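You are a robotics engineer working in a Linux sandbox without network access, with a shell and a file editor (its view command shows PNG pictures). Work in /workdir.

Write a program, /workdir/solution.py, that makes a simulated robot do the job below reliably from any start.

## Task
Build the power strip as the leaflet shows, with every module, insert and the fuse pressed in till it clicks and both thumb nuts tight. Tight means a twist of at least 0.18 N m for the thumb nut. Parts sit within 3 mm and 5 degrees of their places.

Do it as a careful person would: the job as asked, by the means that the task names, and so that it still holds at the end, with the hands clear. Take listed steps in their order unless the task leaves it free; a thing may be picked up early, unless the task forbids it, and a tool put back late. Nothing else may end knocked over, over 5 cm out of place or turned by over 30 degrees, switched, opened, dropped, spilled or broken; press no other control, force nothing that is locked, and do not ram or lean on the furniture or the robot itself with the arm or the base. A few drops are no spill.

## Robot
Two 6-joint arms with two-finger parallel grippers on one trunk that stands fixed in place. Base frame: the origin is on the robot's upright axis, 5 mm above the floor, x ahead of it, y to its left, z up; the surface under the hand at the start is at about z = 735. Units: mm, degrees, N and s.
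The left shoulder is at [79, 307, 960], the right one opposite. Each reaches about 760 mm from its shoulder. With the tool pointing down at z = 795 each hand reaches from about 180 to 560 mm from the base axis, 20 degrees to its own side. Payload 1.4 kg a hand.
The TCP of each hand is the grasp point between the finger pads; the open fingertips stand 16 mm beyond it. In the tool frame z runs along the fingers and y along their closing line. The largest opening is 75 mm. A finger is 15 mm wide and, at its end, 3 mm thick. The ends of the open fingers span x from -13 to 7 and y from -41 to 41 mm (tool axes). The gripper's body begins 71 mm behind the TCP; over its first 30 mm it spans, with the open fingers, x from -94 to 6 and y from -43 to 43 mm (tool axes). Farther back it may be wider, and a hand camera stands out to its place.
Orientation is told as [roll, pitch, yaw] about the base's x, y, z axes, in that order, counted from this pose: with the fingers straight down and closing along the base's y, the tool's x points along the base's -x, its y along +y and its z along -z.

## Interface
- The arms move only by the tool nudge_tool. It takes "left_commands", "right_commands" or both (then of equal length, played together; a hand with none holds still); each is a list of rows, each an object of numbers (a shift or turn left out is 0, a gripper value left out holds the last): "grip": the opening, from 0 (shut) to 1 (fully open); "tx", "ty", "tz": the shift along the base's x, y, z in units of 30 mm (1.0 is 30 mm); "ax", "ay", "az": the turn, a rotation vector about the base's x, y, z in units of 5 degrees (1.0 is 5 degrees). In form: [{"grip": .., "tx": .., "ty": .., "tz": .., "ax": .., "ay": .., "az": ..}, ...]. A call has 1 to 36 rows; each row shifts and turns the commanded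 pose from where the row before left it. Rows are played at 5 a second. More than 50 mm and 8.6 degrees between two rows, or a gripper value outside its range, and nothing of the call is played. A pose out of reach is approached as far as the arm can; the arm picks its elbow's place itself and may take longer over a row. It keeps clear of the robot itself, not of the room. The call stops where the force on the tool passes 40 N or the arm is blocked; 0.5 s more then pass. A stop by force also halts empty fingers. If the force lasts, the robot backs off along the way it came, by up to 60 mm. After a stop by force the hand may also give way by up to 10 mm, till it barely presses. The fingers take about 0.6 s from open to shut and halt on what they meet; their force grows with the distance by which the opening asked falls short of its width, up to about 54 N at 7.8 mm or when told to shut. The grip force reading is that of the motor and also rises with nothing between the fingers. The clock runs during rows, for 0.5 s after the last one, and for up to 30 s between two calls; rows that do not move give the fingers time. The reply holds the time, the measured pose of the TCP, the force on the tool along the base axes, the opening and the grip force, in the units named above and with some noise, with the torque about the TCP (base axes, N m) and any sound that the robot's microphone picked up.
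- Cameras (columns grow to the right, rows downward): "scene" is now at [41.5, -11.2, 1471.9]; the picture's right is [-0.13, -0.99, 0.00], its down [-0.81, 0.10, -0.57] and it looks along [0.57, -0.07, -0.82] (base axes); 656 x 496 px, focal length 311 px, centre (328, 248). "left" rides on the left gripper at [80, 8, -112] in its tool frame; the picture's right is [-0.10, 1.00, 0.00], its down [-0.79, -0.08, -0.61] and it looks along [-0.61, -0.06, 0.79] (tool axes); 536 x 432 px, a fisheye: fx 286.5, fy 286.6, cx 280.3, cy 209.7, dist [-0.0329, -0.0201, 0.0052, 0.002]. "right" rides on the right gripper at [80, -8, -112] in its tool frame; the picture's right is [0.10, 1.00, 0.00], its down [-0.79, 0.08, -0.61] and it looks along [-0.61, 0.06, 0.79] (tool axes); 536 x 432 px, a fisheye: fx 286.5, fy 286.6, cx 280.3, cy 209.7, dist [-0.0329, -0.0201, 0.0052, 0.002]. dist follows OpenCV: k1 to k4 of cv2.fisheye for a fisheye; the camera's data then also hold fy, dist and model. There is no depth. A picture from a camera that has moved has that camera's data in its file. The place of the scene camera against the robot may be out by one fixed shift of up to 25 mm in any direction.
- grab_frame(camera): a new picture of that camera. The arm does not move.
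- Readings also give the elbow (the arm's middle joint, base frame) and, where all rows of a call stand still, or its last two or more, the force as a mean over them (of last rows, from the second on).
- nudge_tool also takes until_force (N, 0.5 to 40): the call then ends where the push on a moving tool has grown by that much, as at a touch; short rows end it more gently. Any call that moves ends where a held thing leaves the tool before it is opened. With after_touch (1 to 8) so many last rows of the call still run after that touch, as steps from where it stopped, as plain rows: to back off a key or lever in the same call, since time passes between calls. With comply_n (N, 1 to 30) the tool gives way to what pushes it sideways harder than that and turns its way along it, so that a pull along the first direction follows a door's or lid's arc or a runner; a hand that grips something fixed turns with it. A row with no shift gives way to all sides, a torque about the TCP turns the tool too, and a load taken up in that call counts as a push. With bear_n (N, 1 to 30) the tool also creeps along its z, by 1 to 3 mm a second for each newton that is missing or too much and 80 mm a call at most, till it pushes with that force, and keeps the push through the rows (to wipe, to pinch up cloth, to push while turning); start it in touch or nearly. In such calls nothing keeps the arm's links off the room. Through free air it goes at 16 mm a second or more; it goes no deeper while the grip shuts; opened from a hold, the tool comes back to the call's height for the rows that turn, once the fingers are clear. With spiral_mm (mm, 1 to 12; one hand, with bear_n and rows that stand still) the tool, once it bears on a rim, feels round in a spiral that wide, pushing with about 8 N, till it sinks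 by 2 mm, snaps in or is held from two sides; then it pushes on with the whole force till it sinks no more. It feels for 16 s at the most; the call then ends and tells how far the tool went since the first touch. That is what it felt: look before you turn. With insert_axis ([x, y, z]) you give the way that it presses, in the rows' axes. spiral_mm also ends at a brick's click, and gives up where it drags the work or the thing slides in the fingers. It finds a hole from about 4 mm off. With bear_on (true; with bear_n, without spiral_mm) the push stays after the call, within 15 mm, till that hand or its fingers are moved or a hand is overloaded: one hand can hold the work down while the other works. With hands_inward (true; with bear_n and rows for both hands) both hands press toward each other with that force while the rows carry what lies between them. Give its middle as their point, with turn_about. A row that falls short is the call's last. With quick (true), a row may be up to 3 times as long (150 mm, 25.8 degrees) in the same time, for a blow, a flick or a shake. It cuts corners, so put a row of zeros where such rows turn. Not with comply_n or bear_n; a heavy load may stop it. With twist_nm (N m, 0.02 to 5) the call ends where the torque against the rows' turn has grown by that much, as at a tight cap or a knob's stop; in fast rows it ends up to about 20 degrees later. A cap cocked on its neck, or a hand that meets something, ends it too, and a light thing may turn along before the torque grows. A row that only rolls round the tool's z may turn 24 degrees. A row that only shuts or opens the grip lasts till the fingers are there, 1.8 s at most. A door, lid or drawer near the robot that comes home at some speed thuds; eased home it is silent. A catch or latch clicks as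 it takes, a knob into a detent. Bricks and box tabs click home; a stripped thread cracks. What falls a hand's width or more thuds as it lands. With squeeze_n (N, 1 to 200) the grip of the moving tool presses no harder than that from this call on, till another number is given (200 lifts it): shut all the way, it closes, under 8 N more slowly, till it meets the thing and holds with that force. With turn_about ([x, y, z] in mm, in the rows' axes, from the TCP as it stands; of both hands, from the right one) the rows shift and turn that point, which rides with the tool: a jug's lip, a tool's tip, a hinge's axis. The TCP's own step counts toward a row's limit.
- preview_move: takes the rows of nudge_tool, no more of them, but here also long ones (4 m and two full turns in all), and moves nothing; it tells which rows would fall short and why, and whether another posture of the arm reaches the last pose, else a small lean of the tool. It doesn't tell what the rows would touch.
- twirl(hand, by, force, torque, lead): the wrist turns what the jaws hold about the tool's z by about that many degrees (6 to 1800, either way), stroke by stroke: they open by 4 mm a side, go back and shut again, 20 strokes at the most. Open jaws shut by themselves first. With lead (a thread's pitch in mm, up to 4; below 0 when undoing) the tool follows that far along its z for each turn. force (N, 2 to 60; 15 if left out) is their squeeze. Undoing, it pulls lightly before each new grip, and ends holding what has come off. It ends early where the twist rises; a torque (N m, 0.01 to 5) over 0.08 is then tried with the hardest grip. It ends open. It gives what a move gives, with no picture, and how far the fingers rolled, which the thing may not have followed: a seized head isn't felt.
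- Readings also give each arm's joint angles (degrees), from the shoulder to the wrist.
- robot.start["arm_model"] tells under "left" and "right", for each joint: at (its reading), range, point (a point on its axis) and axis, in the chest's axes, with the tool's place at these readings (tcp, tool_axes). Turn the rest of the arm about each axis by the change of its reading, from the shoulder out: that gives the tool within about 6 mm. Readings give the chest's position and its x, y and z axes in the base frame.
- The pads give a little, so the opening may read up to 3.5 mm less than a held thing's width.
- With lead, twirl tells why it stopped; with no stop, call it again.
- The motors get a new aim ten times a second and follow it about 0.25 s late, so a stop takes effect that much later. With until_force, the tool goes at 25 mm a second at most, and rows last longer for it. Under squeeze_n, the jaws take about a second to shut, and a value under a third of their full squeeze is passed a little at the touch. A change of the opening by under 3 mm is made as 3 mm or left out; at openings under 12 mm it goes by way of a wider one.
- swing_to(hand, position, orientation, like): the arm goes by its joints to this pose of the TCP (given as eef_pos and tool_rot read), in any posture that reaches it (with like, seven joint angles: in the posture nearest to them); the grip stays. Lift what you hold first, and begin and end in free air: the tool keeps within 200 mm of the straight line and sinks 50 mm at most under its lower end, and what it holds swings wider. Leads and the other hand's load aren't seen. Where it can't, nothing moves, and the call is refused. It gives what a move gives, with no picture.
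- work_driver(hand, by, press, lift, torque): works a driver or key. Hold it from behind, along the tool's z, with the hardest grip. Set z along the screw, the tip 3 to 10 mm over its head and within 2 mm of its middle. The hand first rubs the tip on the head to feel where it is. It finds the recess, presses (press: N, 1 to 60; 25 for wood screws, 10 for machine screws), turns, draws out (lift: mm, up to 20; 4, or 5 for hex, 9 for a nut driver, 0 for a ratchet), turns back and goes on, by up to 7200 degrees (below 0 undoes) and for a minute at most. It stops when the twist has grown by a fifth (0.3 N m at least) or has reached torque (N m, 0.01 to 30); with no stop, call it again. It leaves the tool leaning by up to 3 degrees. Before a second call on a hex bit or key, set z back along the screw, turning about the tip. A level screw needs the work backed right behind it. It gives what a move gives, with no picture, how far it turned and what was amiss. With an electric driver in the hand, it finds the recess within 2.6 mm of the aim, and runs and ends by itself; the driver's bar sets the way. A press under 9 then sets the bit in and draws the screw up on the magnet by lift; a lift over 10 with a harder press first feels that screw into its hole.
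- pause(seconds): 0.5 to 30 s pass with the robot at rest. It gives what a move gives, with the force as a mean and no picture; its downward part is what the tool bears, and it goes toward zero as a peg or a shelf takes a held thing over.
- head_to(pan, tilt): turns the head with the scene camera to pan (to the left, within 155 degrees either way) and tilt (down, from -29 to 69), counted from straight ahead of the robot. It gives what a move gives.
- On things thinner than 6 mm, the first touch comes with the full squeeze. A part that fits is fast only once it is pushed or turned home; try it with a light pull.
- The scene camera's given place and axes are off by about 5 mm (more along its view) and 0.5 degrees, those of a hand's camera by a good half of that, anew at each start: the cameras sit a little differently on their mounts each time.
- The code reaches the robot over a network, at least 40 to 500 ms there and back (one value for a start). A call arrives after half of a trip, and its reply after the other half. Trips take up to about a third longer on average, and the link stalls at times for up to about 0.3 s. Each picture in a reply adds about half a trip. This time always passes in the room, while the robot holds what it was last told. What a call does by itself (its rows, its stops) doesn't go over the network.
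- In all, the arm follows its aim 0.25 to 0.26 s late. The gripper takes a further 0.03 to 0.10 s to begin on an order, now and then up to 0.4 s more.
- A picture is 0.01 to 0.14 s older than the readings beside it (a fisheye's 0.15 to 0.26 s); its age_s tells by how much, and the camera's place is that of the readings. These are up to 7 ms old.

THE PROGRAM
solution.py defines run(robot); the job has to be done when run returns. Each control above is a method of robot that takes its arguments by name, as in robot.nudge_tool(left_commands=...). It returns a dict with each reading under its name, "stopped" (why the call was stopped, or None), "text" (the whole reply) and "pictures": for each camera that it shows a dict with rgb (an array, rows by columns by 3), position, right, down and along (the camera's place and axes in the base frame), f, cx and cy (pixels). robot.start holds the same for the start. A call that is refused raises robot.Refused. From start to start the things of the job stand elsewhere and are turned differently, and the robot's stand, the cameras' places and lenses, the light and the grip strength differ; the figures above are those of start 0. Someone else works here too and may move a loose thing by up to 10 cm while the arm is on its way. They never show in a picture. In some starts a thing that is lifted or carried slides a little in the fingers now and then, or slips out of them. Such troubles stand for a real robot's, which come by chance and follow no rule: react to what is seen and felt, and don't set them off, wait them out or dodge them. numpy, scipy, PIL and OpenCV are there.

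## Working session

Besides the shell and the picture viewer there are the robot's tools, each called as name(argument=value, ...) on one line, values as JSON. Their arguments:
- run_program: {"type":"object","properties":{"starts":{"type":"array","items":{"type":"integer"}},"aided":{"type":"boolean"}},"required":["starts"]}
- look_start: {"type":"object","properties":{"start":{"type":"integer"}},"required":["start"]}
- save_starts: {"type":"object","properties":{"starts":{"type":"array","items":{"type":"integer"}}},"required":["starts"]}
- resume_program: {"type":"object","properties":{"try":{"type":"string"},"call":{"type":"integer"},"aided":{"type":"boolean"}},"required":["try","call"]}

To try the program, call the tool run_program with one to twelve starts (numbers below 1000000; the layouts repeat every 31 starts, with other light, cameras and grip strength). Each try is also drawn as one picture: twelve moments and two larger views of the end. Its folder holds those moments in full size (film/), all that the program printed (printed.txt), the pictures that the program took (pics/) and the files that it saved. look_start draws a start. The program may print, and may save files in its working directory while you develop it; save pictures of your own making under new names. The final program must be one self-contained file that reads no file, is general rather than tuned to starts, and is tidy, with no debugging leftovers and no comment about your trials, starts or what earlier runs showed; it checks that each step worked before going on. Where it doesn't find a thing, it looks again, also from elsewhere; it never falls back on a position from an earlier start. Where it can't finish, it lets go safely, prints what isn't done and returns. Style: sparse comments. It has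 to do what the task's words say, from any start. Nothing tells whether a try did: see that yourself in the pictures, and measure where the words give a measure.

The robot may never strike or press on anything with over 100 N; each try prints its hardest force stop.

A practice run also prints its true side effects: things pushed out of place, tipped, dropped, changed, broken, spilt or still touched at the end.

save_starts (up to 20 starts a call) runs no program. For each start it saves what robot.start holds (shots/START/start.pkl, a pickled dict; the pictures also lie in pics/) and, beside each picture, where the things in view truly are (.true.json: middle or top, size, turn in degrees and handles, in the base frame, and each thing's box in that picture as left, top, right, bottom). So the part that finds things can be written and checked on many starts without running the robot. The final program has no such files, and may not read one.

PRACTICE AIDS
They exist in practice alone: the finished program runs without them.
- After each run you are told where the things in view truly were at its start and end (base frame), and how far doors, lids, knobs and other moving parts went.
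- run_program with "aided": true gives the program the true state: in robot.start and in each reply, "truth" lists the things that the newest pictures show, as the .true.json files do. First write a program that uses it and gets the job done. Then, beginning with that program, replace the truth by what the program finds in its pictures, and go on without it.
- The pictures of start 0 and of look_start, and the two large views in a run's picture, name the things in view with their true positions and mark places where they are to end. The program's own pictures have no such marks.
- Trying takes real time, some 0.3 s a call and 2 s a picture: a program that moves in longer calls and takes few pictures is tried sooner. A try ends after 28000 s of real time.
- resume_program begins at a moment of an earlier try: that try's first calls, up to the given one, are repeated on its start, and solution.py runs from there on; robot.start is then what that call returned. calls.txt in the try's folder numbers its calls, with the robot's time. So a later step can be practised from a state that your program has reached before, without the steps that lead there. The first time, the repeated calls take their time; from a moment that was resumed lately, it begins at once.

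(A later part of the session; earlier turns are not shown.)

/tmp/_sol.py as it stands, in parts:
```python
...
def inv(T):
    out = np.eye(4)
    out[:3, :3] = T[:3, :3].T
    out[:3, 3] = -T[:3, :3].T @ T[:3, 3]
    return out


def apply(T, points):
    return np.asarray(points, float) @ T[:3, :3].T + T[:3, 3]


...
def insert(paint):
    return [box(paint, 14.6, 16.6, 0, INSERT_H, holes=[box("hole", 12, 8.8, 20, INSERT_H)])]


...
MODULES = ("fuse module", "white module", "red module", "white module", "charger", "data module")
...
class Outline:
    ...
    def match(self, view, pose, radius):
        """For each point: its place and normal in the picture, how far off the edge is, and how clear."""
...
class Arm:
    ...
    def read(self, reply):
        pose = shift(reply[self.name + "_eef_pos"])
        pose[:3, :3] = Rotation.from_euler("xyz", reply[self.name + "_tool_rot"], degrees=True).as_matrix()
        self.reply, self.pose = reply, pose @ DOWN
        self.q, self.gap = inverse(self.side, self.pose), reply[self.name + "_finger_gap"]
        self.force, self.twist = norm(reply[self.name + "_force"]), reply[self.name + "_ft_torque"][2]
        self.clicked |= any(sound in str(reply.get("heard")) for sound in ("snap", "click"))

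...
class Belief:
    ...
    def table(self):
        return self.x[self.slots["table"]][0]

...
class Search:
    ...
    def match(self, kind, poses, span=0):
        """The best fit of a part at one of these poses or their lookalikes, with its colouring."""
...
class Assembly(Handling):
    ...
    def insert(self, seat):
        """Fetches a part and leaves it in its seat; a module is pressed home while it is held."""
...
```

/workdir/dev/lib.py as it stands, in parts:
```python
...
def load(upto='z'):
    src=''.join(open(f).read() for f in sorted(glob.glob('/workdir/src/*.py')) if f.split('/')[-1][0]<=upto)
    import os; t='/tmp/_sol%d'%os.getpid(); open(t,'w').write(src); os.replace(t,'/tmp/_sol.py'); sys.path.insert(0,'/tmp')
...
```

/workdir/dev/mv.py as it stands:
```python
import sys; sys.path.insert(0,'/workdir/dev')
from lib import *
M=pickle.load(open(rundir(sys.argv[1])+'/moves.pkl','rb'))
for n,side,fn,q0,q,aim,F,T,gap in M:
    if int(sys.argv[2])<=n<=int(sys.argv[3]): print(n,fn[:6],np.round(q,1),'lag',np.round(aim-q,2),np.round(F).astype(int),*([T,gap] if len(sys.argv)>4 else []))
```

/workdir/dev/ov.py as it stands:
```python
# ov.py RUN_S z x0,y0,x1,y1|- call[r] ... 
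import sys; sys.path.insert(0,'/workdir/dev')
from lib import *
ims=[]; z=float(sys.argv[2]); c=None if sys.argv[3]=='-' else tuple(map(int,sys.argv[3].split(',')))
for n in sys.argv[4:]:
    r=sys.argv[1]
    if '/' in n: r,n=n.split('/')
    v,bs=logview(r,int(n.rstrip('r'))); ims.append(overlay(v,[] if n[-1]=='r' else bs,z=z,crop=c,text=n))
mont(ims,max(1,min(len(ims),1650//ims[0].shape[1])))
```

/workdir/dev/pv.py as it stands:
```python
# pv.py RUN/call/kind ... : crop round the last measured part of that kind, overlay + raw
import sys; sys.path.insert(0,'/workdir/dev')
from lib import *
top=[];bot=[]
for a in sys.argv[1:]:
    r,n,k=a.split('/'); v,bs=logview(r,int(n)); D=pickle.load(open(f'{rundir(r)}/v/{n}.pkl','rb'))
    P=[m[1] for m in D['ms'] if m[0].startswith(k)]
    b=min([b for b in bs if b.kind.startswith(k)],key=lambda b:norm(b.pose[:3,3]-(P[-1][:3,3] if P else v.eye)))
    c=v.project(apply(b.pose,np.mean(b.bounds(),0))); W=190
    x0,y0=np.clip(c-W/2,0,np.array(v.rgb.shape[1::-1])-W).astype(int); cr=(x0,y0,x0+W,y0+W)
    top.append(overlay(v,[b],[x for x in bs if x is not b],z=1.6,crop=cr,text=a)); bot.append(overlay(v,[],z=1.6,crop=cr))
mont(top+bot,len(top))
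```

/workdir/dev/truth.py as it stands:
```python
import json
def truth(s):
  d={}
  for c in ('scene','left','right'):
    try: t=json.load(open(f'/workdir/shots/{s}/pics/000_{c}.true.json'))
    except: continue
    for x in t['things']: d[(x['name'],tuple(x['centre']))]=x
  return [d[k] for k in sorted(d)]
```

View /tmp/a.png

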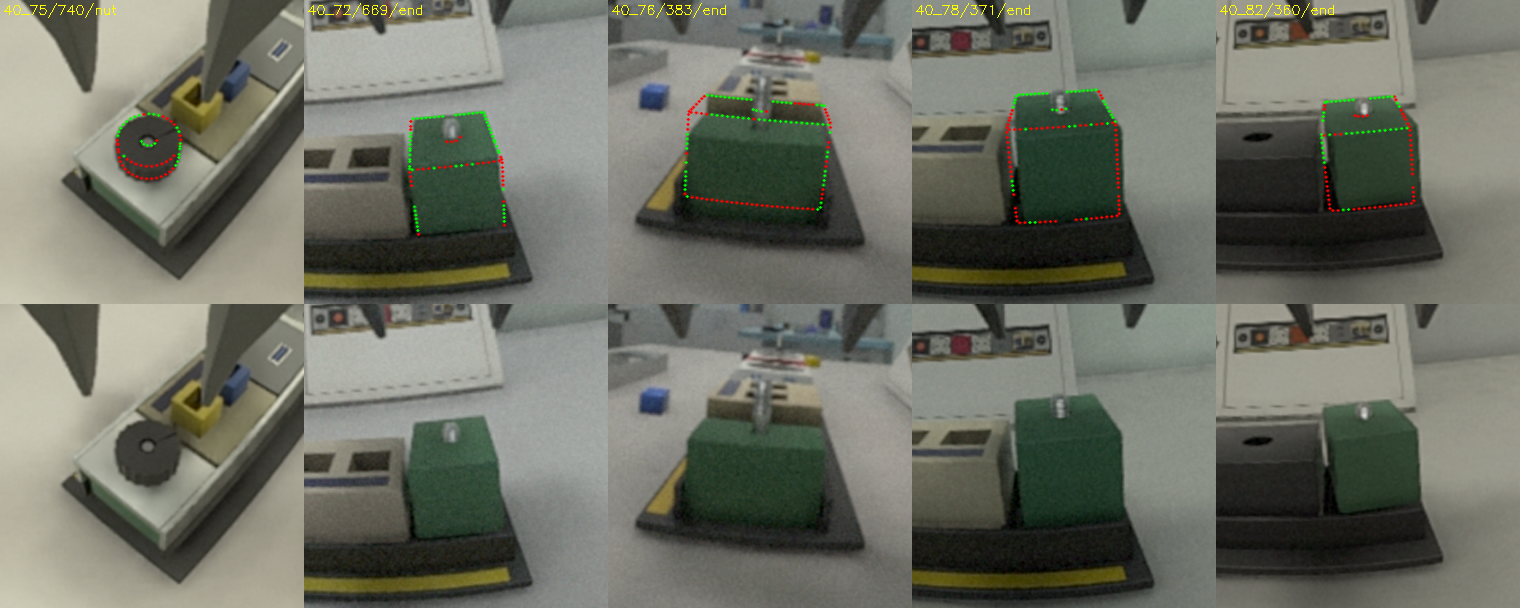

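```bash
cd /workdir && export OMP_NUM_THREADS=1 && python3 dev/mv.py 40_79 160 190 | cut -c1-150;  python3 dev/lg.py 040_79 258 266 | cut -c1-400; python3 dev/ov.py 40_79 1.0 - 163 192 265
```

```text
160 glide [ 9.  43.9 81.2 48.9 45.4 76.3] lag [ 0.34  0.45  0.66 -0.57  1.18  0.81] [-1  0  0]
161 settle [ 9.8 45.9 82.6 46.7 45.8 77.9] lag [ 0.29  0.4   0.85 -0.95  0.89  0.21] [0 0 1]
162 settle [ 9.8 45.5 83.2 45.8 45.7 77.7] lag [ 0.41  0.56  0.55 -0.56  1.25  0.3 ] [0 0 0]
164 lower [11.7 47.4 83.8 44.8 48.6 80.1] lag [ 0.15  2.27  0.58 -1.73 -0.31  0.61] [-4 -1  7]
165 bear [11.4 47.6 83.4 45.9 47.3 80.7] lag [-0.06  3.94  1.74  1.68 -7.06 -0.23] [-3 -3 12]
166 relax [11.5 47.3 83.4 45.7 47.9 80.8] lag [-0.01  0.28 -0.03  0.27 -0.61 -0.09] [-1  0  1]
167 glide [11.  47.1 82.8 47.2 47.4 79.7] lag [-0.47 -1.67 -0.79  0.32 -0.65 -0.66] [ 0  0 -2]
168 lower [11.5 47.4 83.6 45.1 48.2 80.1] lag [ 0.28  2.18  0.92 -2.01  0.09  0.58] [-2  1  5]
169 bear [11.2 47.6 83.4 45.6 47.3 80.2] lag [ 0.16  3.98  1.66  2.03 -7.05  0.29] [-2 -1 13]
170 relax [11.3 47.4 83.3 45.5 47.9 80.5] lag [-0.08  0.17  0.1   0.07 -0.62 -0.33] [-2 -1  0]
171 glide [10.9 46.7 82.8 47.2 47.2 79.6] lag [-0.43 -1.29 -0.76  0.29 -0.49 -0.49] [-1  1 -1]
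172 lower [11.5 48.  83.5 44.5 48.2 79.9] lag [ 0.37  1.71  0.9  -1.3   0.11  0.87] [ 0 -1  9]
173 bear [10.6 48.3 83.5 44.7 45.  80. ] lag [ 0.78  3.61  1.87  2.28 -4.81  0.5 ] [ 3 -2 10]
174 bear [10.6 48.3 83.6 44.3 45.  79.8] lag [ 0.8   4.33  2.05  1.69 -4.76  0.68] [ 4 -2 14]
175 relax [10.5 48.2 83.3 44.4 45.4 79.6] lag [ 0.12  0.1   0.35 -0.12 -0.46  0.13] [-3 -1  0]
176 glide [10.9 47.9 82.7 46.3 46.8 79.8] lag [ 0.38 -1.5  -0.16  0.07  0.86  0.41] [ 0 -1 -1]
177 lower [11.8 47.1 84.4 44.7 48.8 80.3] lag [ 0.14  2.33  0.42 -1.59 -0.51  0.62] [-2 -1  5]
178 bear [11.5 47.3 84.1 45.4 47.7 80.6] lag [-0.13  4.17  1.03  2.26 -7.46 -0.1 ] [-1 -2 11]
179 relax [11.4 47.1 84.  45.3 48.3 80.6] lag [ 0.09  0.27  0.1   0.13 -0.62 -0.04] [0 0 3]
180 glide [10.9 46.7 82.7 47.2 47.  79.4] lag [-0.38 -1.26 -0.71  0.35 -0.27 -0.33] [ 1  1 -2]
181 lower [11.2 47.8 83.8 44.4 47.4 79.7] lag [ 0.61  1.74  0.72 -1.28  0.88  1.08] [-2  1  6]
182 bear [10.7 48.1 83.8 44.7 45.2 79.7] lag [ 0.73  4.05  1.61  1.96 -4.96  0.79] [ 1 -3  9]
183 bear [10.7 48.1 83.8 44.6 45.3 79.7] lag [ 0.71  4.39  1.8   1.47 -5.05  0.72] [-1 -2 14]
184 relax [10.6 47.8 83.9 44.2 45.8 79.5] lag [ 0.06  0.35 -0.1   0.37 -0.51  0.21] [2 0 2]
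185 glide [10.9 47.8 83.  46.3 46.7 80.1] lag [ 0.35 -1.4  -0.44  0.06  1.05  0.21] [-1 -1 -2]
186 lower [11.7 47.4 83.7 45.2 48.3 80.1] lag [ 0.33  2.28  0.67 -1.77 -0.03  0.93] [-3  0  5]
187 bear [11.4 47.8 82.9 46.5 47.2 80.6] lag [-0.04  3.77  2.19  1.11 -7.02 -0.15] [-2 -2 12]
188 relax [11.4 47.5 83.  46.2 47.8 80.7] lag [-0.    0.28 -0.07  0.29 -0.62 -0.05] [-1 -1  1]
189 glide [11.  47.  82.6 47.3 47.3 79.5] lag [-0.48 -1.63 -0.63  0.31 -0.54 -0.39] [ 0  0 -2]
190 glide [ 9.9 44.  81.7 49.5 46.8 78. ] lag [-0.23 -0.8  -1.31  0.99 -0.07 -0.11] [ 1  1 -2]
 F25[-5.6 -.3 3.3] F28[-5.6 1.1 .3] F31[-6 1 .6] @265 red .57 63 265 admit (1) [0 0 2.4 0 0 0] [-3.7 -1.9 5.4] 8
== 265 red 613s
265 take white right at [686 22.2 745] w 47.5 lean 54 -> 54 [500 30 745] stage 15.3
```

View /tmp/a.png

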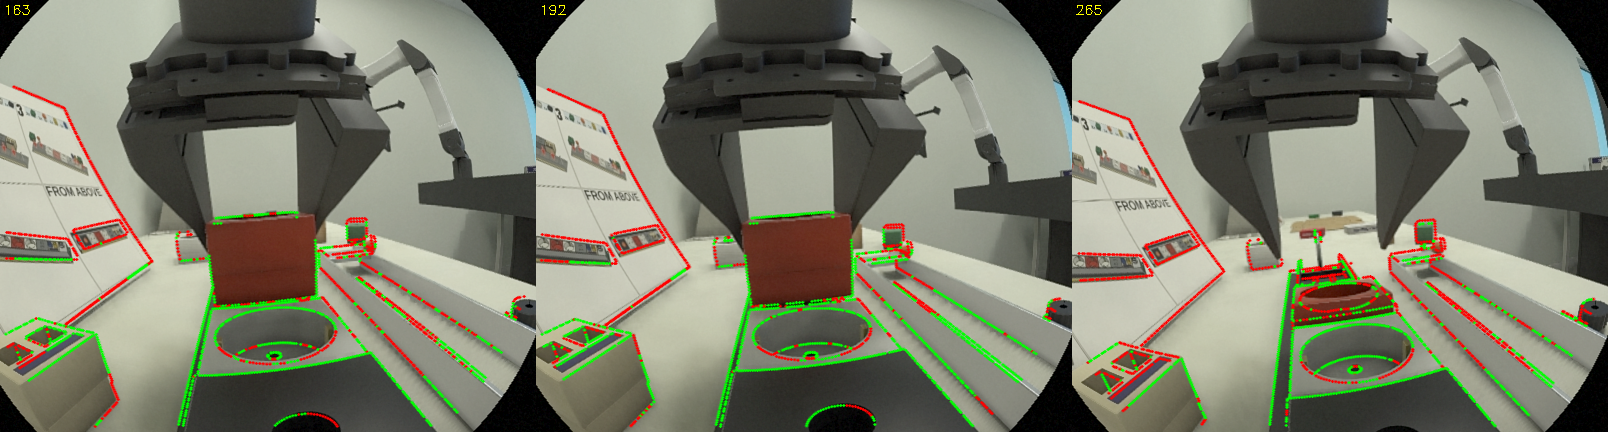

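```bash
cd /workdir && export OMP_NUM_THREADS=1 && cat dev/pk.py; python3 dev/pk.py 40_64 40_70 40_72 40_73 40_74 40_75 40_76 40_77 40_78 40_79 40_81 40_82 | cut -c1-900
```

```text
# pk.py RUN_S ... : pecks per part
import re,glob,sys
for r in sys.argv[1:]:
    print(r); out=''
    for l in open(glob.glob('/workdir/runs/%03d_start%s/log.txt'%(int(r.split('_')[0]),r.split('_')[1]))[0]):
        m=re.search(r'(lower|press) \(\d+\) (F\d+ )?\[(.*)\]',l)
        if m:
            x,y,z=map(float,m[3].split()); out+=' %.0f'%z if m[1]=='lower' else '>%.0f'%z if abs(z-last)>1.5 else ''; last=z
        if "'heard'" in l: out+='*'
        if ' final ' in l: out+=' T'+l.split()[0]
        if 'CHECKPOINT' in l or l.startswith('END'): print(' ',l.split()[2+('CHECK' in l)],out); out=''
40_64
  survey 
  fuse  T110 12>7>3>-1*>-3
  white  T134 7>5*>0
  red  T158 12>3>-1*>-3
  white  T182 13>6>2*>-2
  end  T205
  1488s 
40_70
  survey 
  fuse  T102 12>10 12>9 9 11 13>10 12>9 12 12 11>10 12>10 14 8 12>9 12>9 12>8 13>9 13>15 13 12>10 12>8 12>10 14 12>10 8>10 T250 13>10 13>10 12>9 12>9 12>10 12>10 12 12>10 12>10 12>9 8>10 13>10 14>10 13>10 14>9 13>5*>3
  white  T352 13>5*>-1
  red  T376 12>4>3*>-1
  white  T401 12>8 12>8 12>8 12>8 12>8 12>8 11>8 12>8 12>9 12>8 12>8 12>8 12>8 11>8 12>8 12>8 13>8 12>8 12>8 12>7 11>8 12>8 7 13>8 T562 12>7>4*>-0
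  charger  T584 8>4>3*>-0
  data  T610 13>8>5*>1
  end  T637 13 49 13 13 14 13 36 49 36 13 13 48>36 -1
  end  T758 37 49 48>42>37 3
  end  T801 12 T828
  2246s 
40_72
  survey 
  fuse  T124 7>6*>2
  white  T148 7>5*>1
  red  T173 10>6*>0
  white  T198 20 20 12>6>2*
  charger  T230 12>5*>1
  data  T282 12 11>4*>-0
  end  T311 78>45 63>46>44 63>44 62>44 62>43 60>44 51>42 50>42 49>43 50>43 52>42 49>42 44 44>42 45>42 46>43 45>42 44 44 47>42 45>42 43 42 44 T467 59>44 65>44 61>44 64>45>44 60>44 62>44 54>44 52>43 50>43 52>33 51>44 53>44 46>32 49>43 47>43 48>43 45>43 47>28>10 53>43 49>42 51>43 49>43 47>43 50>42 T628 24
  end  T648 24 T676 33 33 3 26>19>12>7>4 4 3 33>23>15>7>4 11 12 4 11 44 4 4 44 4 44 44 4 4 4 44 4 44 T897 33 -0
  fuse  T942 19>16 18>16 16 14 18 17>15 13 14>7*>2
  blue  T1062 14 15 4 3*
  yellow  T1307 8 3*
  cover  T1342 7>-2
  nut  T1361 6
  nut  T1463 14 8
  end 
  4302s 
40_73
  survey 
  fuse  T99 T121 12>7>4*>-1
  white  T145 6>4*>-1
  red  T187 T207 11>4>2*>-1
  white  T247 15 14>6>2*
  charger  T273 12>6*>-0
  data  T298 13>8 14 14 14 14 14 13>4*>-1
  end  T349 48 12 36 48 3
  end  T394 48 48 2
  fuse  T444 15 14>7*>0
  blue  T496 11>8 2*
  yellow  T552 10>8 2*
  cover  T586 17 6>-3
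  nut  T614 7
  nut  T709 8
  end 
  2597s 
40_74
  survey 
  fuse  T120 13>8>5*>0
  white  T143 14 14 13>5*>0
  red  T172 13>6*>1
  white  T194 13>5>3*>0
  charger  T236 12>5*>0
  data  T277 12>6*>0
  end  T301 50 -1
  end  T331 10>3>-0
  fuse  T374 15 15>9>8*>2
  blue  T425 10>8 4*
  yellow  T478 7 4*
  cover  T512 2
  nut  T533 16 16 16 8
  nut  T658 7
  end 
  2431s 
40_75
  survey 
  fuse  T83 10>7>4*>-1
  white  T109 11>4*>-2
  red  T147 11>4*>-1
  white  T170 11>4>3*>-1
  charger  T194 10>4>2*>-2
  data  T233 11>8 11>4>2*>-2
  end  T264 46 16 50 50 50 3
  end  T312 2
  fuse  T353 19>14 10>6>5*>-0
  blue  T406 11>8 3*
  yellow  T459 14>7 3*
  cover  T493 T512 19 6>-1
  nut  T538 8
  end  T640 8 T747
  3259s 
40_76
  survey 
  fuse  T69 T82 T108 6>5*>-0
  white  T131 12>6*>1
  red  T156 10>4*>-2
  white  T179 T191 T200 11>9 11>8 6*>2
  charger  T233 13>5*>3
  data  T257 10>8 10>8 6>2>-1>2>1>-2
  end  T305 0
  end  T349 49 15 2 T390 45 45 45 44 44 45 45 44 45 45 44 45 45 45 44 45 10 45 45 45 33 33 44 1
  fuse  T559 15 15>8*>4
  blue  T612 8 4*
  yellow  T666 15>5 2*
  cover  T700 T709 T718 8>-1
  nut  T737 16 16 16 16 16 16 16 16 16 16 16 16 16 16 16 16 16 16 16 16 16 16 16 16 T874 15 15 15 15 15>5
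  nut  T976 15>8
  end 
  3113s 
40_77
  survey 
  fuse  T136 6>3*>-2
  white  T159 12>5>2*>-0
  red  T183 13 13 12>8>5*>1
  white  T214 12>8>5*>2
  charger  T239 11>4*>0
  data  T263 11>6*>1
  end  T284 36 48 2
  end  T317 36 18>15 2
  fuse  T358 16>11 15>10>8*>3
  blue  T427 10>2 2*
  yellow  T479 8 2*
  cover  T513 7>2
  nut  T534 10
  nut  T623 8
  end 
  2172s 
40_78
  survey 
  fuse  T85 8 6*>1
  white  T114 T140 15 13>5>2*>0
  red  T168 14 13>4*>-0
  white  T212 13>5*>-0
  charger  T254 T276 12>4*>-0
  data  T299 12>5*>1
  end  T322 22
  end  T344 52>54 52>44>38>32>27 T378 -0
  fuse  T420 21>16 15>9>8*>3
  blue  T475 17 16>10 3*
  yellow  T533 16 16 16 17 16 16>7 3*
  cover  T586 1
  nut  T605 16 16 15>7
  nut  T766 15 7
  end 
  2809s 
40_79
  survey 
  fuse  T103 12>5*>1
  white  T126 6>3>1*>-2
  red  T149 23 23 19>13 23 17>13 23 23 22 22 22 21 21 18>15 17>15 21>20 20 19>16 19>8>6>2>3>4>0
  end  T285 14>11 13>11 14>11 10 10 10 14>10 12>10 13>10 12>10 12>10 14>10 10 13>10 15 9>11 14>10 14>10 9 13>9 12>10 12>9 9 12>9 T442 13>10 9 9 12>9 13>9 13>9 9 12>9 13>9 13>9 12>9 12>9 12>9 13>9 12>9 12>10 12>9 12>9 12>9 13>8 12>9 12>9 8 12>8 T603 T632 T680 13>9 12>9 12>9 13>9 13>9 13>9 12>9 12>9 12>8 13>8 12>9 8 12>9 12>9 11>8 15 13>8 12>8 12>8 12>8 8 7 11>8 13>8
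  1911s 
40_81
  survey 
  fuse  T187 T205 12>5*>0
  white  T228 12>6>4*>0
  red  T250 13>9 12>10 13>9 12>9 12>8>4*>-0
  white  T294 T306 13>9>5*>1
  charger  T330 6*>1
  data  T356 16 13>6*>1
  end  T383 2
  end  T405 48 48 12 35 35 35 48 -2
  fuse  T476 15>12 12>9*>4
  blue  T528 10>7 2*
  yellow  T582 5 2*
  cover  T617 7>2
  nut  T639 8
  nut  T734 14>6
  end 
  2333s 
40_82
  survey 
  fuse  T76 T95 10>4>2*>-0
  white  T118 12>5*>0
  red  T158 10>4*>-1
  white  T181 12>8 10>8 12>8 10>8 10>8 10>7 11>8 11>4*>-1
  charger  T243 13 7>4*>-1
  data  T269 12>4*>-1
  end  T291 T302 34 45 46 45 46 46 46 45 45>29>18 T367 15 15 2
  end  T406 32 44 44 44 -1
  fuse  T468 12 12>8*>3
  blue  T509 10>6 1*
  yellow  T543 6 2*
  cover  T575 T586 T595 17 4>-2
  nut  T621 14 7
  nut  T730 13 7
  end 
  3368s 
```

```bash
cd /workdir && export OMP_NUM_THREADS=1 && V=1 python3 dev/lg.py 040_70 102 160 | cut -c1-900;  V=1 python3 dev/lg.py 040_70 325 352 | cut -c1-600; V=1 python3 dev/lg.py 040_70 401 584 | cut -c1-2300
```

```text
== 102 survey 343s
102 take fuse right at [620 -345 729] w 45.9 lean 48 -> 48 [488 65.8 735] final 10.6 @104 fus .98 157 [-.8 -.1 2.7] s2[-.5 .6 -.1] gap 45.1 [-.3 .1 0] @111 cha .81 447 [.8 .8 .1] @111 fus .81 88 [.1 .6 .2] s2[-1.3 .2 -.8] @115 cha .77 507 [.4 .2 -.2] @115 fus .92 97 116L[2.7 .6 12] F10[3.5 .1 10] 120L[.5 .3 12] F10[-.6 -1.1 9.3] F10[1.4 .5 9.6] 126L[-.1 .6 9] F10[.7 -.9 9.6] 130L[1.2 .4 11.1] F10[2.1 .8 9.7] 134L[-1.2 .3 12.7] F10[0 2 9.7] F10[-.2 1.8 9.4] 139L[1 1.3 11.8] F10[1.7 1.7 9.3] s2[1.3 -.8 -1.9] @146 cha .88 575 [1.1 .8 1.1] @146 fus .90 84 147L[1.1 .8 11.5] F13[.6 -1.5 10] 151L[-.1 0 11.5] F13[1.7 -.7 10.2] 155L[.2 .9 11.2] F13[2.3 1.1 9.6] 159L[.4 1.2 11.6] F13[2 .9 9.8]
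 s2[1.8 .4 -.2] @328 cha .87 555 [1.1 0 .2] @328 fus 1.00 90 [0 .7 -.6] 329L[.8 -.6 13.7] F17[1.6 .1 10] F17[1.7 -.3 10.1] 334L[.9 .6 12.6] F17[.8 -.7 10.1] F17[-.9 -.6 9] 339L[.8 -.1 13.7] F17[0 -.6 9] F17[1.5 1.8 8.9] 344L[.9 -.2 12.8] F17[3.5 .3 5.1] *snap* F13[4.4 -.3 3.1] @352 cha .78 276 [.5 -.1 .1] @352 fus .59 67 352 admit (1) [0 .1 .2 -.1 0 0] [4 -2.4 2.4] 2
== 352 fuse 855s
352 take white left at [508 249 729] w 45.9 lean 12 -> 12 [474 18.6 736] final 5.7
 @401 cha .91 816 @401 red .83 153 401 admit (1) [0 -.2 -.4 .1 0 0] [3.9 -1.3 2] 0
== 401 red 953s
401 take white right at [625 -422 729] w 45.9 lean 36 -> 36 [465 -80.5 736] final 10.2 @403 whi .81 106 [-2.3 .3 2.3] s3[-.8 -.3 -1.3] gap 45.1 [-1 -2.4 .2] @412 cha .86 494 @412 whi .90 90 [0 .4 -.1] s2[-.3 -.8 -.9] @416 cha .90 603 @416 whi .93 113 417L[.5 .2 11.6] F10[.4 .8 8.4] F10[.3 1.3 8.4] 422L[-.3 0 11.7] F10[-1.2 .5 8.5] F10[-.9 1.2 8.6] 427L[.1 .1 11.7] F10[-.1 .3 8.1] F10[1.1 1.4 8.1] 432L[1.1 .1 11.8] F10[.8 .7 8.2] F10[.9 1.4 8.3] 437L[-1 .6 12.4] F10[.1 .9 8.3] F10[-1.1 .9 8.1] 442L[.8 .2 11.6] F10[1.3 1.1 8] F10[.4 .8 8.1] s2[-.5 .1 -.8] @450 cha .90 595 @450 whi .85 103 451L[-.4 0 11.4] F13[-.5 .1 8] F13[-.9 .3 8.1] 456L[.5 .1 12.1] F13[1.3 2 8.1] F13[.6 2.1 8.4] 461L[.2 -.1 12] F13[.1 1.7 8.9] F13[-.6 1.3 8.6] 466L[-1.5 .5 12.4] F13[-.7 .5 8] F13[-.9 1.3 8.3] 471L[1.2 -.1 12] F13[2.4 .3 7.8] F13[2.1 .9 8] 476L[-1.7 -.3 11.6] F13[-.8 1.8 8.3] F13[-.9 1.8 8.3] s1[-.3 -.2 1] @483 cha .90 578 @483 whi .77 90 484L[.9 -.2 11.5] F17[.4 2.3 8.4] F17[-.2 1.7 8.4] 489L[0 0 11.2] F17[-.8 2 7.7] F17[-.8 .8 7.3] 494L[.5 0 12.2] F17[-1 1.7 8.3] F17[-1.2 .4 7.8] 499L[.1 -.6 11.8] F17[.8 1.6 8.1] F17[.3 .3 7.3] 504L[-1.9 .4 12.9] F17[-2 1.6 7.9] F17[-1.9 .9 7.5] 509L[.1 -.7 12.1] F17[-.2 0 7.8] F17[1 1.2 7.8] s1[-.2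 -.2 -.1] @516 cha .90 628 [.8 .1 .2] @516 whi .75 90 517L[.8 .1 11.8] F15[.2 .8 7.7] F15[-.2 .7 7.6] 522L[.8 -.2 11.6] F15[.9 1.9 7.4] F15[0 1.3 7.4] 527L[1.1 -.4 11.2] F15[3.9 2.5 7.6] F15[3.6 2.2 7.4] 532L[-1.8 0 12] F15[-2.3 1.2 7.6] F15[-1.7 1.5 7.4] 538L[-.7 -.2 6.7] F15[-.8 2.2 7.8] 542L[-1.2 -.2 13.2] F15[-2.1 1.7 7.5] F15[-2.4 1.4 7.2]
TROUBLE 546 the white doesn't find its way in 546 recover @553 cha .92 212 @555 cha .69 165 [-.5 -1.5 -.3] @555 whi .79 61 [.1 .2 -1.6] s1[-3 -.2 -1.7] @562 cha .59 125 BAD @562 whi .79 103 [1.2 -.5 -.5]
562 take white right at [430 -371 729] w 45.9 lean 12 -> 12 [465 -80.5 735] final 5.5 @564 cha .82 316 [-.2 -.5 -.2] @564 whi .75 112 [.3 -.6 -.8] s1[-.5 -.5 -.2] gap 45.1 [-1.2 -1.2 -.2] @570 cha .91 611 [1 .4 .1] @570 whi .92 156 s2[-.5 .4 .5] @574 cha .92 776 [-.4 -.3 -.4] @574 whi .89 148 575L[1.4 .7 12] F10[.8 1.4 7.3] F10[-1 1 4.2] *snap* F13[-1.9 0 -.4] @584 cha .87 830 [-.5 .1 0] @584 whi .93 170 [-.1 -1.6 .9] 584 admit (1) [.2 .2 .9 -.1 0 0] [3.2 -1.1 1] 0
== 584 white 1390s
584 take charger left at [325 389 729] w 45.9 lean 36 -> 36 [460 -129 735] final 8.5
```

```bash
cd /workdir && export OMP_NUM_THREADS=1 && cat > dev/bi.py <<'E'
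import sys; sys.path.insert(0,'/workdir/dev')
from lib import *
import re
rows=[]
for d in sorted(glob.glob(f'/workdir/runs/{int(sys.argv[1]):03d}_*')):
    n=None;pecks=0
    for l in open(d+'/log.txt'):
        m=re.match(r'\d+ take (.*) (left|right) at',l)
        if m: kind=m[1];pecks=0;first=None
        m=re.search(r'see (\d+) channel',l)
        if m: n=int(m[1])
        m=re.search(r'(lower|press) \(\d+\) (F\d+ )?\[(.*)\]',l)
        if m and kind in MODULES:
            p=np.array(m[3].split(),float); pecks+=m[1]=='lower'
            if p[2]<6.5 and first is None:
                first=p; D=pickle.load(open(f'{d}/v/{n}.pkl','rb')); k,P,S,vp,tool,o=D['ms'][-1]
                e=apply(inv(P),vp[:3,3]); cam=np.degrees(np.arctan2(e[0],e[2]-26)); sg=np.sign((inv(P)@tool)[0,0])
                rows.append((cam*sg,p[0]*sg,p[1]*sg,pecks,d[-2:],n,kind[:4],S))
for r in sorted(rows):
    if r[3]>2 or abs(r[1])>2 or r[0]>60: print('cam %.0f x %.1f y %.1f pecks %d %s@%d %s %.3f'%r)
R=np.array([r[:4] for r in rows])
for a,b in ((-90,10),(10,25),(25,40),(40,55),(55,99)):
    m=(R[:,0]>=a)&(R[:,0]<b); print(a,b,m.sum(),R[m,1:].mean(0),R[m,1:3].std(0))
E
python3 dev/bi.py 40; python3 - <<'E'
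import sys,re,glob; sys.path.insert(0,'/workdir/dev')
from truth import truth
for d in sorted(glob.glob('/workdir/runs/040_*')):
    s=int(d[-2:]); c=[t for t in truth(s%31) if t['name']=='module channel'][0]
    print(s,round(c['size'][0]/368,3),re.search(r'survey table.*?scale (\S+)',open(d+'/log.txt').read())[1],end=' | ')
E
```

```text
cam -3 x -7.7 y 9.2 pecks 3 76@213 whit 0.987
cam 29 x 2.1 y -1.4 pecks 1 82@281 data 0.954
cam 32 x -2.8 y 0.8 pecks 1 75@121 whit 0.989
cam 46 x -2.8 y 0.2 pecks 1 70@391 red  1.020
cam 47 x -2.8 y -1.2 pecks 1 76@170 red  0.987
cam 51 x -3.2 y -0.7 pecks 1 64@123 fuse 1.079
cam 52 x -1.7 y 1.2 pecks 3 74@155 whit 1.048
cam 53 x -2.3 y -0.0 pecks 2 82@255 char 0.954
cam 53 x -0.8 y -0.1 pecks 3 72@211 whit 0.931
cam 59 x -4.9 y 0.2 pecks 1 76@120 fuse 0.989
cam 63 x 0.1 y 2.0 pecks 2 78@154 whit 1.075
cam 63 x -1.7 y 0.6 pecks 3 77@195 red  1.017
cam 63 x -2.7 y -0.4 pecks 1 73@289 char 1.025
cam 63 x 0.3 y -1.4 pecks 2 81@369 data 1.020
cam 63 x -1.7 y -0.4 pecks 1 73@134 fuse 1.026
cam 64 x 1.5 y -0.5 pecks 1 75@208 char 0.987
cam 65 x -2.5 y 0.7 pecks 8 82@228 whit 0.953
cam 65 x -2.1 y -0.6 pecks 1 72@187 red  0.931
cam 65 x -0.0 y 1.4 pecks 1 70@626 data 1.020
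cam 69 x -2.6 y 0.6 pecks 7 73@339 data 1.025
cam 69 x 0.7 y -0.0 pecks 2 73@259 whit 1.025
cam 69 x -0.8 y 1.0 pecks 1 77@173 whit 1.017
cam 70 x 2.1 y 0.8 pecks 1 76@247 char 0.987
cam 71 x -2.1 y 1.2 pecks 1 72@162 whit 0.931
cam 72 x -2.9 y 0.7 pecks 1 70@599 char 1.020
cam 75 x -2.4 y -0.8 pecks 1 74@210 whit 1.048
cam 75 x -1.0 y 1.0 pecks 2 78@99 fuse 1.076
cam 75 x -2.1 y 0.4 pecks 1 77@228 whit 1.017
cam 75 x -1.0 y -0.2 pecks 1 75@98 fuse 0.990
cam 76 x -0.1 y 0.5 pecks 1 81@319 whit 1.021
cam 76 x -1.2 y 1.7 pecks 1 72@137 fuse 0.932
cam 77 x -0.8 y 0.5 pecks 1 72@245 char 0.930
cam 77 x -2.7 y -0.4 pecks 5 81@265 red  1.021
cam 78 x -1.0 y -0.5 pecks 3 76@273 data 0.987
cam 82 x -4.2 y -2.4 pecks 18 79@220 red  1.056
cam 88 x -3.5 y -0.3 pecks 16 70@328 fuse 1.020
-90 10 1 [-7.7  9.2  3. ] [0. 0.]
10 25 0 [nan nan nan] [nan nan]
25 40 14 [-0.26 -0.01  1.  ] [1.21 0.68]
40 55 20 [-0.88  0.2   1.35] [1.36 0.91]
55 99 32 [-1.47  0.24  2.81] [1.49 0.94]
64 1.079 1078.5 | 70 1.019 1020.8 | 72 0.929 931.8 | 73 1.027 1026.5 | 74 1.046 1048.5 | 75 0.984 990.1 | 76 0.986 989.9 | 77 1.014 1018.4 | 78 1.076 1076.2 | 79 1.049 1057.1 | 81 1.019 1022.1 | 82 0.954 955.7 | /workdir/dev/bi.py:23: RuntimeWarning: Mean of empty slice.
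  m=(R[:,0]>=a)&(R[:,0]<b); print(a,b,m.sum(),R[m,1:].mean(0),R[m,1:3].std(0))
numpy/_core/_methods.py:136: RuntimeWarning: invalid value encountered in divide
  ret = um.true_divide(
numpy/_core/_methods.py:222: RuntimeWarning: Degrees of freedom <= 0 for slice
  ret = _var(a, axis=axis, dtype=dtype, out=out, ddof=ddof,
numpy/_core/_methods.py:180: RuntimeWarning: invalid value encountered in divide
  arrmean = um.true_divide(arrmean, div, out=arrmean,
numpy/_core/_methods.py:211: RuntimeWarning: invalid value encountered in divide
  ret = um.true_divide(
```

```bash
cd /workdir && export OMP_NUM_THREADS=1 && V=1 python3 dev/lg.py 040_72 311 345 | cut -c1-900; python3 dev/mv.py 40_72 322 331;  V=1 python3 dev/lg.py 040_72 676 760 | cut -c1-1200; V=1 python3 dev/lg.py 040_76 349 440 | cut -c1-1000;  V=1 python3 dev/lg.py 040_76 737 810 | cut -c1-1100; V=1 python3 dev/lg.py 040_76 866 910 | cut -c1-1100
```

```text
 @311 cha .74 518 @311 dat .98 151 [-.7 -.5 .3] 311 admit (1) [.1 .4 -.6 -.2 0 0] [-5.3 2.5 3.3] 0
== 311 data 694s
311 take end block left at [297 -99.5 733] w 41.8 lean 12 -> 12 [564 153 739] final 8.4 @315 cha .93 255 [.5 -.5 -.1] @315 end .94 103 [.2 -3 3.3] s1[-.4 .8 -1.1] gap 41.3 [-.4 -2.9 -.2] @321 cha .92 447 [1.5 1 0] @321 end .97 97 [0 1.1 0] s2[-15.6 4.4 -22.7] @325 cha .88 465 @325 end .86 83 326L[-.7 -25.1 77.7] F3[-.9 12.4 44.6] F3[-1.5 13.3 43.7] 331L[-.1 -10.6 62.9] F3[1.2 8 46.1] F3[-.7 8.8 43.6] F3[-1 8.9 43.2] 337L[0 -8.1 63.1] F3[-1.4 9.3 43.6] F3[-2.6 9.8 43.7] 342L[.1 -5.4 61.8] F3[.3 8 43.7] F3[.3 8.8 43.2]
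322 glide [-14.7  73.4  22.3  87.8 -10.7 -88.7] lag [-0.44 -0.84 -0.27  0.22 -0.52 -0.55] [ 3 -1 -2]
323 settle [-14.9  74.3  23.5  87.2 -11.  -88.7] lag [-0.33  2.31 -1.52  0.85 -0.34  0.14] [1 0 4]
324 settle [-15.1  74.7  23.   87.3 -10.8 -88.9] lag [-0.32  2.91 -1.02  0.68 -0.41  0.19] [-3  0  5]
326 lower [-15.1  73.3  18.3  83.3 -10.5 -89.5] lag [-0.29 -1.87  5.17 -2.75  0.11 -0.08] [-2  2  0]
327 bear [-14.9  74.   24.1  86.  -10.7 -89.1] lag [-0.02  2.61 -2.15  2.02 -0.41  0.13] [ 3 -1  4]
328 bear [-14.9  72.   28.4  83.1 -10.7 -89. ] lag [ 0.    1.38  2.06 -3.1  -0.41  0.03] [0 0 6]
329 relax [-15.   71.9  28.4  83.3 -10.7 -89.1] lag [ 0.02  0.09  0.02 -0.22  0.    0.04] [-3  1 -1]
330 glide [-14.8  72.6  26.2  83.5 -10.8 -88.8] lag [ 0.04  0.86 -2.86  1.19 -0.53  0.09] [-2  0 -1]
331 lower [-15.1  65.8  36.1  74.6 -10.8 -89.4] lag [-0.23 -0.42 -0.87  0.14  0.41 -0.13] [ 7 -2 -1]
 @676 cha .91 234 [.4 -.1 .2]
676 take end block right at [474 -130 750] w 41.8 lean 17.9 -> 18 [474 -131 739] final 7 @678 cha .81 546 [1.3 0 .1] @678 end .98 103 [1.1 .2 0] s3[-.2 -.6 -2] gap 41.3 [-1.7 -2.6 -.2] @686 cha .82 363 [-.5 0 -.2] @686 end .84 81 s2[-.2 .8 -1.5] @690 cha .72 359 @690 end .86 86 693L[-.1 -.5 33.1] F3[2.3 .2 33.2] 699L[.1 .1 33.4] F3[1.2 0 33.3] 708L[0 -.3 3.4] F3[1.6 .2 3.3] 714L[-.3 -.5 26.4] F3[1.1 -.9 18.8] F3[.3 -1.7 11.5] F3[.8 -.9 6.7] F3[1.3 -.2 3.7] F3[.4 -.6 3.7] 727L[.1 -.2 3.8] F3[.9 -.5 3.5] 736L[-.2 -.7 3.4] F3[0 -1.2 3.9] s2[.1 .4 -1.4] @743 cha .75 361 @743 end .89 90 746L[.1 .2 33.1] F4[.1 -.4 23.1] F4[-.6 -1.7 15] F4[.7 -.8 6.7] F4[-.2 -1.3 3.9] F4[.4 -.4 3.8] 758L[0 .6 11.2] F4[2.1 1 11.6]
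 @349 cha .55 230 BAD @349 end .95 118 [-.5 -.4 1.2]
349 take end block right at [361 -242 750] w 44.4 lean -36 -> 54 [469 -212 741] final 11.7 @351 cha .72 561 [-.1 -1 .2] @351 end .98 79 [-.6 -5.2 -.3] s1[-1.1 0 -1.2] gap 43.6 [.7 -2.1 0] @357 cha .70 332 @357 end .93 66 [.1 -.7 .1] s2[-1.5 .2 -1.8] @361 cha .70 330 @361 end .98 109 [0 -.4 .3] 362L[4.4 .5 49.1] F3[3.5 -.2 49.9] 370L[.3 -.3 14.8] F3[-.5 -1.2 15.6] 379L[-.5 -.1 2.4] @383 cha .71 225 @383 end .49 54 BAD
TROUBLE 383 the end block doesn't sit in its place 383 recover @390 cha .92 251 [.4 -.1 .1]
390 take end block right at [466 -212 749] w 44.4 lean 0 -> 0 [466 -213 741] final 6.7 @392 cha .89 525 [.4 .1 .1] @392 end .81 38 [-.1 -4 2.3] s1[-1.1 -.8 -.2] gap 43.6 [.2 -1.4 -.1] @398 cha .89 448 [1 1.7 1] @398 end .96 96 [-.5 .1 8.8] s2[.7 .9 -1.2] @402 cha .87 452 @402 end .87 86 404L[.8 .1 44.7] F3[.4 -.7 44.8] 409L[-.1 .5 44.6] F3[-.2 -.6 44.7] 414L[.4 -.4 44.7] F3[.6 -.2 44.5] 419L[-.1 .9 44.4] F3[-1.5 .1 44.5] 424L[-.5 .4 44.5] F3[1.4 .3 44.6] 429L[-.8 -.4 44.7] F3[-.3 -.1 44.6] s2[.6 -.7 -.9] @436 cha .84 446 @436 end .93 91 438L[0 .6 44.7] F4[-1.7 -.1 44.5]
 @737 cha .80 608 @737 cov .92 234 [-.1 -.3 .8] 737 admit (1) [0 0 1.8 0 -.1 0] [-2.9 -.3 -1.3] 0
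== 737 cover 1703s
737 take nut left at [239 32.6 735] w 23.9 lean 0 -> 0 [469 105 781] final 5.1 @741 cha .76 302 [.2 .6 -.6] @741 nut .93 60 [.3 1 -6] s1[-.8 .7 -.7] gap 24 [-1.4 -1.1 -.2] @747 cha .69 322 [-.4 0 .1] @747 nut .65 25 [0 -.7 .1] s2[-.9 -.7 -1.2] @751 cha .76 318 @751 nut .68 29 752L[-.3 -.9 16.1] F4[.3 -1.7 16.2] 756L[-.9 -1.2 16] F4[-.4 -.5 16] 760L[1.4 -.1 15.9] F4[2 -.5 16.3] 764L[-.5 .3 15.9] F4[-.5 2.6 16.2] 768L[-1.2 .1 16.1] F4[-1 1.8 16.3] 772L[.7 .5 16.1] F4[1 .1 16.3] s2[.3 .2 -.3] @779 cha .79 326 @779 nut .69 29 780L[-.1 -.1 16] F5[.1 .2 16.1] 784L[.1 -.1 15.7] F5[.1 1.9 15.9] 788L[-.7 1.3 15.9] F5[-.1 -1.4 16] 792L[-.6 -.6 15.9] F5[-.6 -2.1 15.9] 796L[2 -.9 16] F5[2.3 -2.1 16] 800L[-.9 .5 15.8] F5[-.8 .6 16] s1[-.5 .3 -.8] @806 cha .82 343 @806 nut .73 31 807L[.7 .2 15.9] F7[1.1 -1.5 16.3]
 @867 cha .94 128 @867 nut .75 34 s1[-1 0 -.2] @874 cha .84 111 [-.2 -.4 .1] @874 nut .77 48 [.2 1.8 .9]
874 take nut left at [279 229 735] w 23.9 lean 0 -> 0 [469 105 781] final 5.1 @876 cha .93 129 @876 nut .90 55 [.8 1 -.4] s1[.2 -.5 .1] gap 23.8 [.8 .1 0] @882 cha .71 341 @882 nut .65 26 s2[-.9 -.5 -.6] @886 cha .78 352 @886 nut .70 31 [-.1 -.1 -1] 887L[.2 -1.7 14.7] F4[.3 -2 14.7] 891L[-.6 -2 14.6] F4[-.2 -3.6 14.9] 895L[-1 -.2 14.9] F4[-.7 -.9 14.8] 899L[.8 -1 14.7] F4[1 -.7 14.9] 903L[0 .8 14.9] F4[-2 1.9 5.4] @908 cha .73 407 @908 nut .85 46 [-.1 -.8 .3] 908 admit (1) [-.2 .3 4.3 0 0 0] [-3.5 -1.6 .5] 0 908 stroke (0) left 240 0 @910 cha .72 478 [.9 -.7 -.8]
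```

```bash
cd /workdir && export OMP_NUM_THREADS=1 && python3 - <<'E'
import sys,re,glob; sys.path.insert(0,'/workdir/dev')
import numpy as np
from truth import truth
D={}
for s in range(21):
    T=truth(s); c=[t for t in T if t['name']=='module channel']
    if not c: continue
    S=c[0]['size'][0]/368
    for t in T: D.setdefault(t['name'],[]).append(np.array(t['size'])/S)
for k in ('thumb nut','module channel','end block','strip cover','fuse carrier','data insert','mains module','charger module'): print(k,np.mean(D[k],0).round(2))
E
python3 dev/pv.py 40_76/751/nut 40_76/741/nut 40_76/908/nut 40_75/640/nut 40_76/402/end
```

```text
thumb nut [25.52 24.25 14.91]
module channel [368.    75.94  54.98]
end block [30.07 45.02 30.07]
strip cover [359.91  51.84  20.56]
fuse carrier [17.95 17.95 32.14]
data insert [14.86 16.93 29.06]
mains module [47.25 45.02 36.07]
charger module [47.25 45.02 36.07]
```

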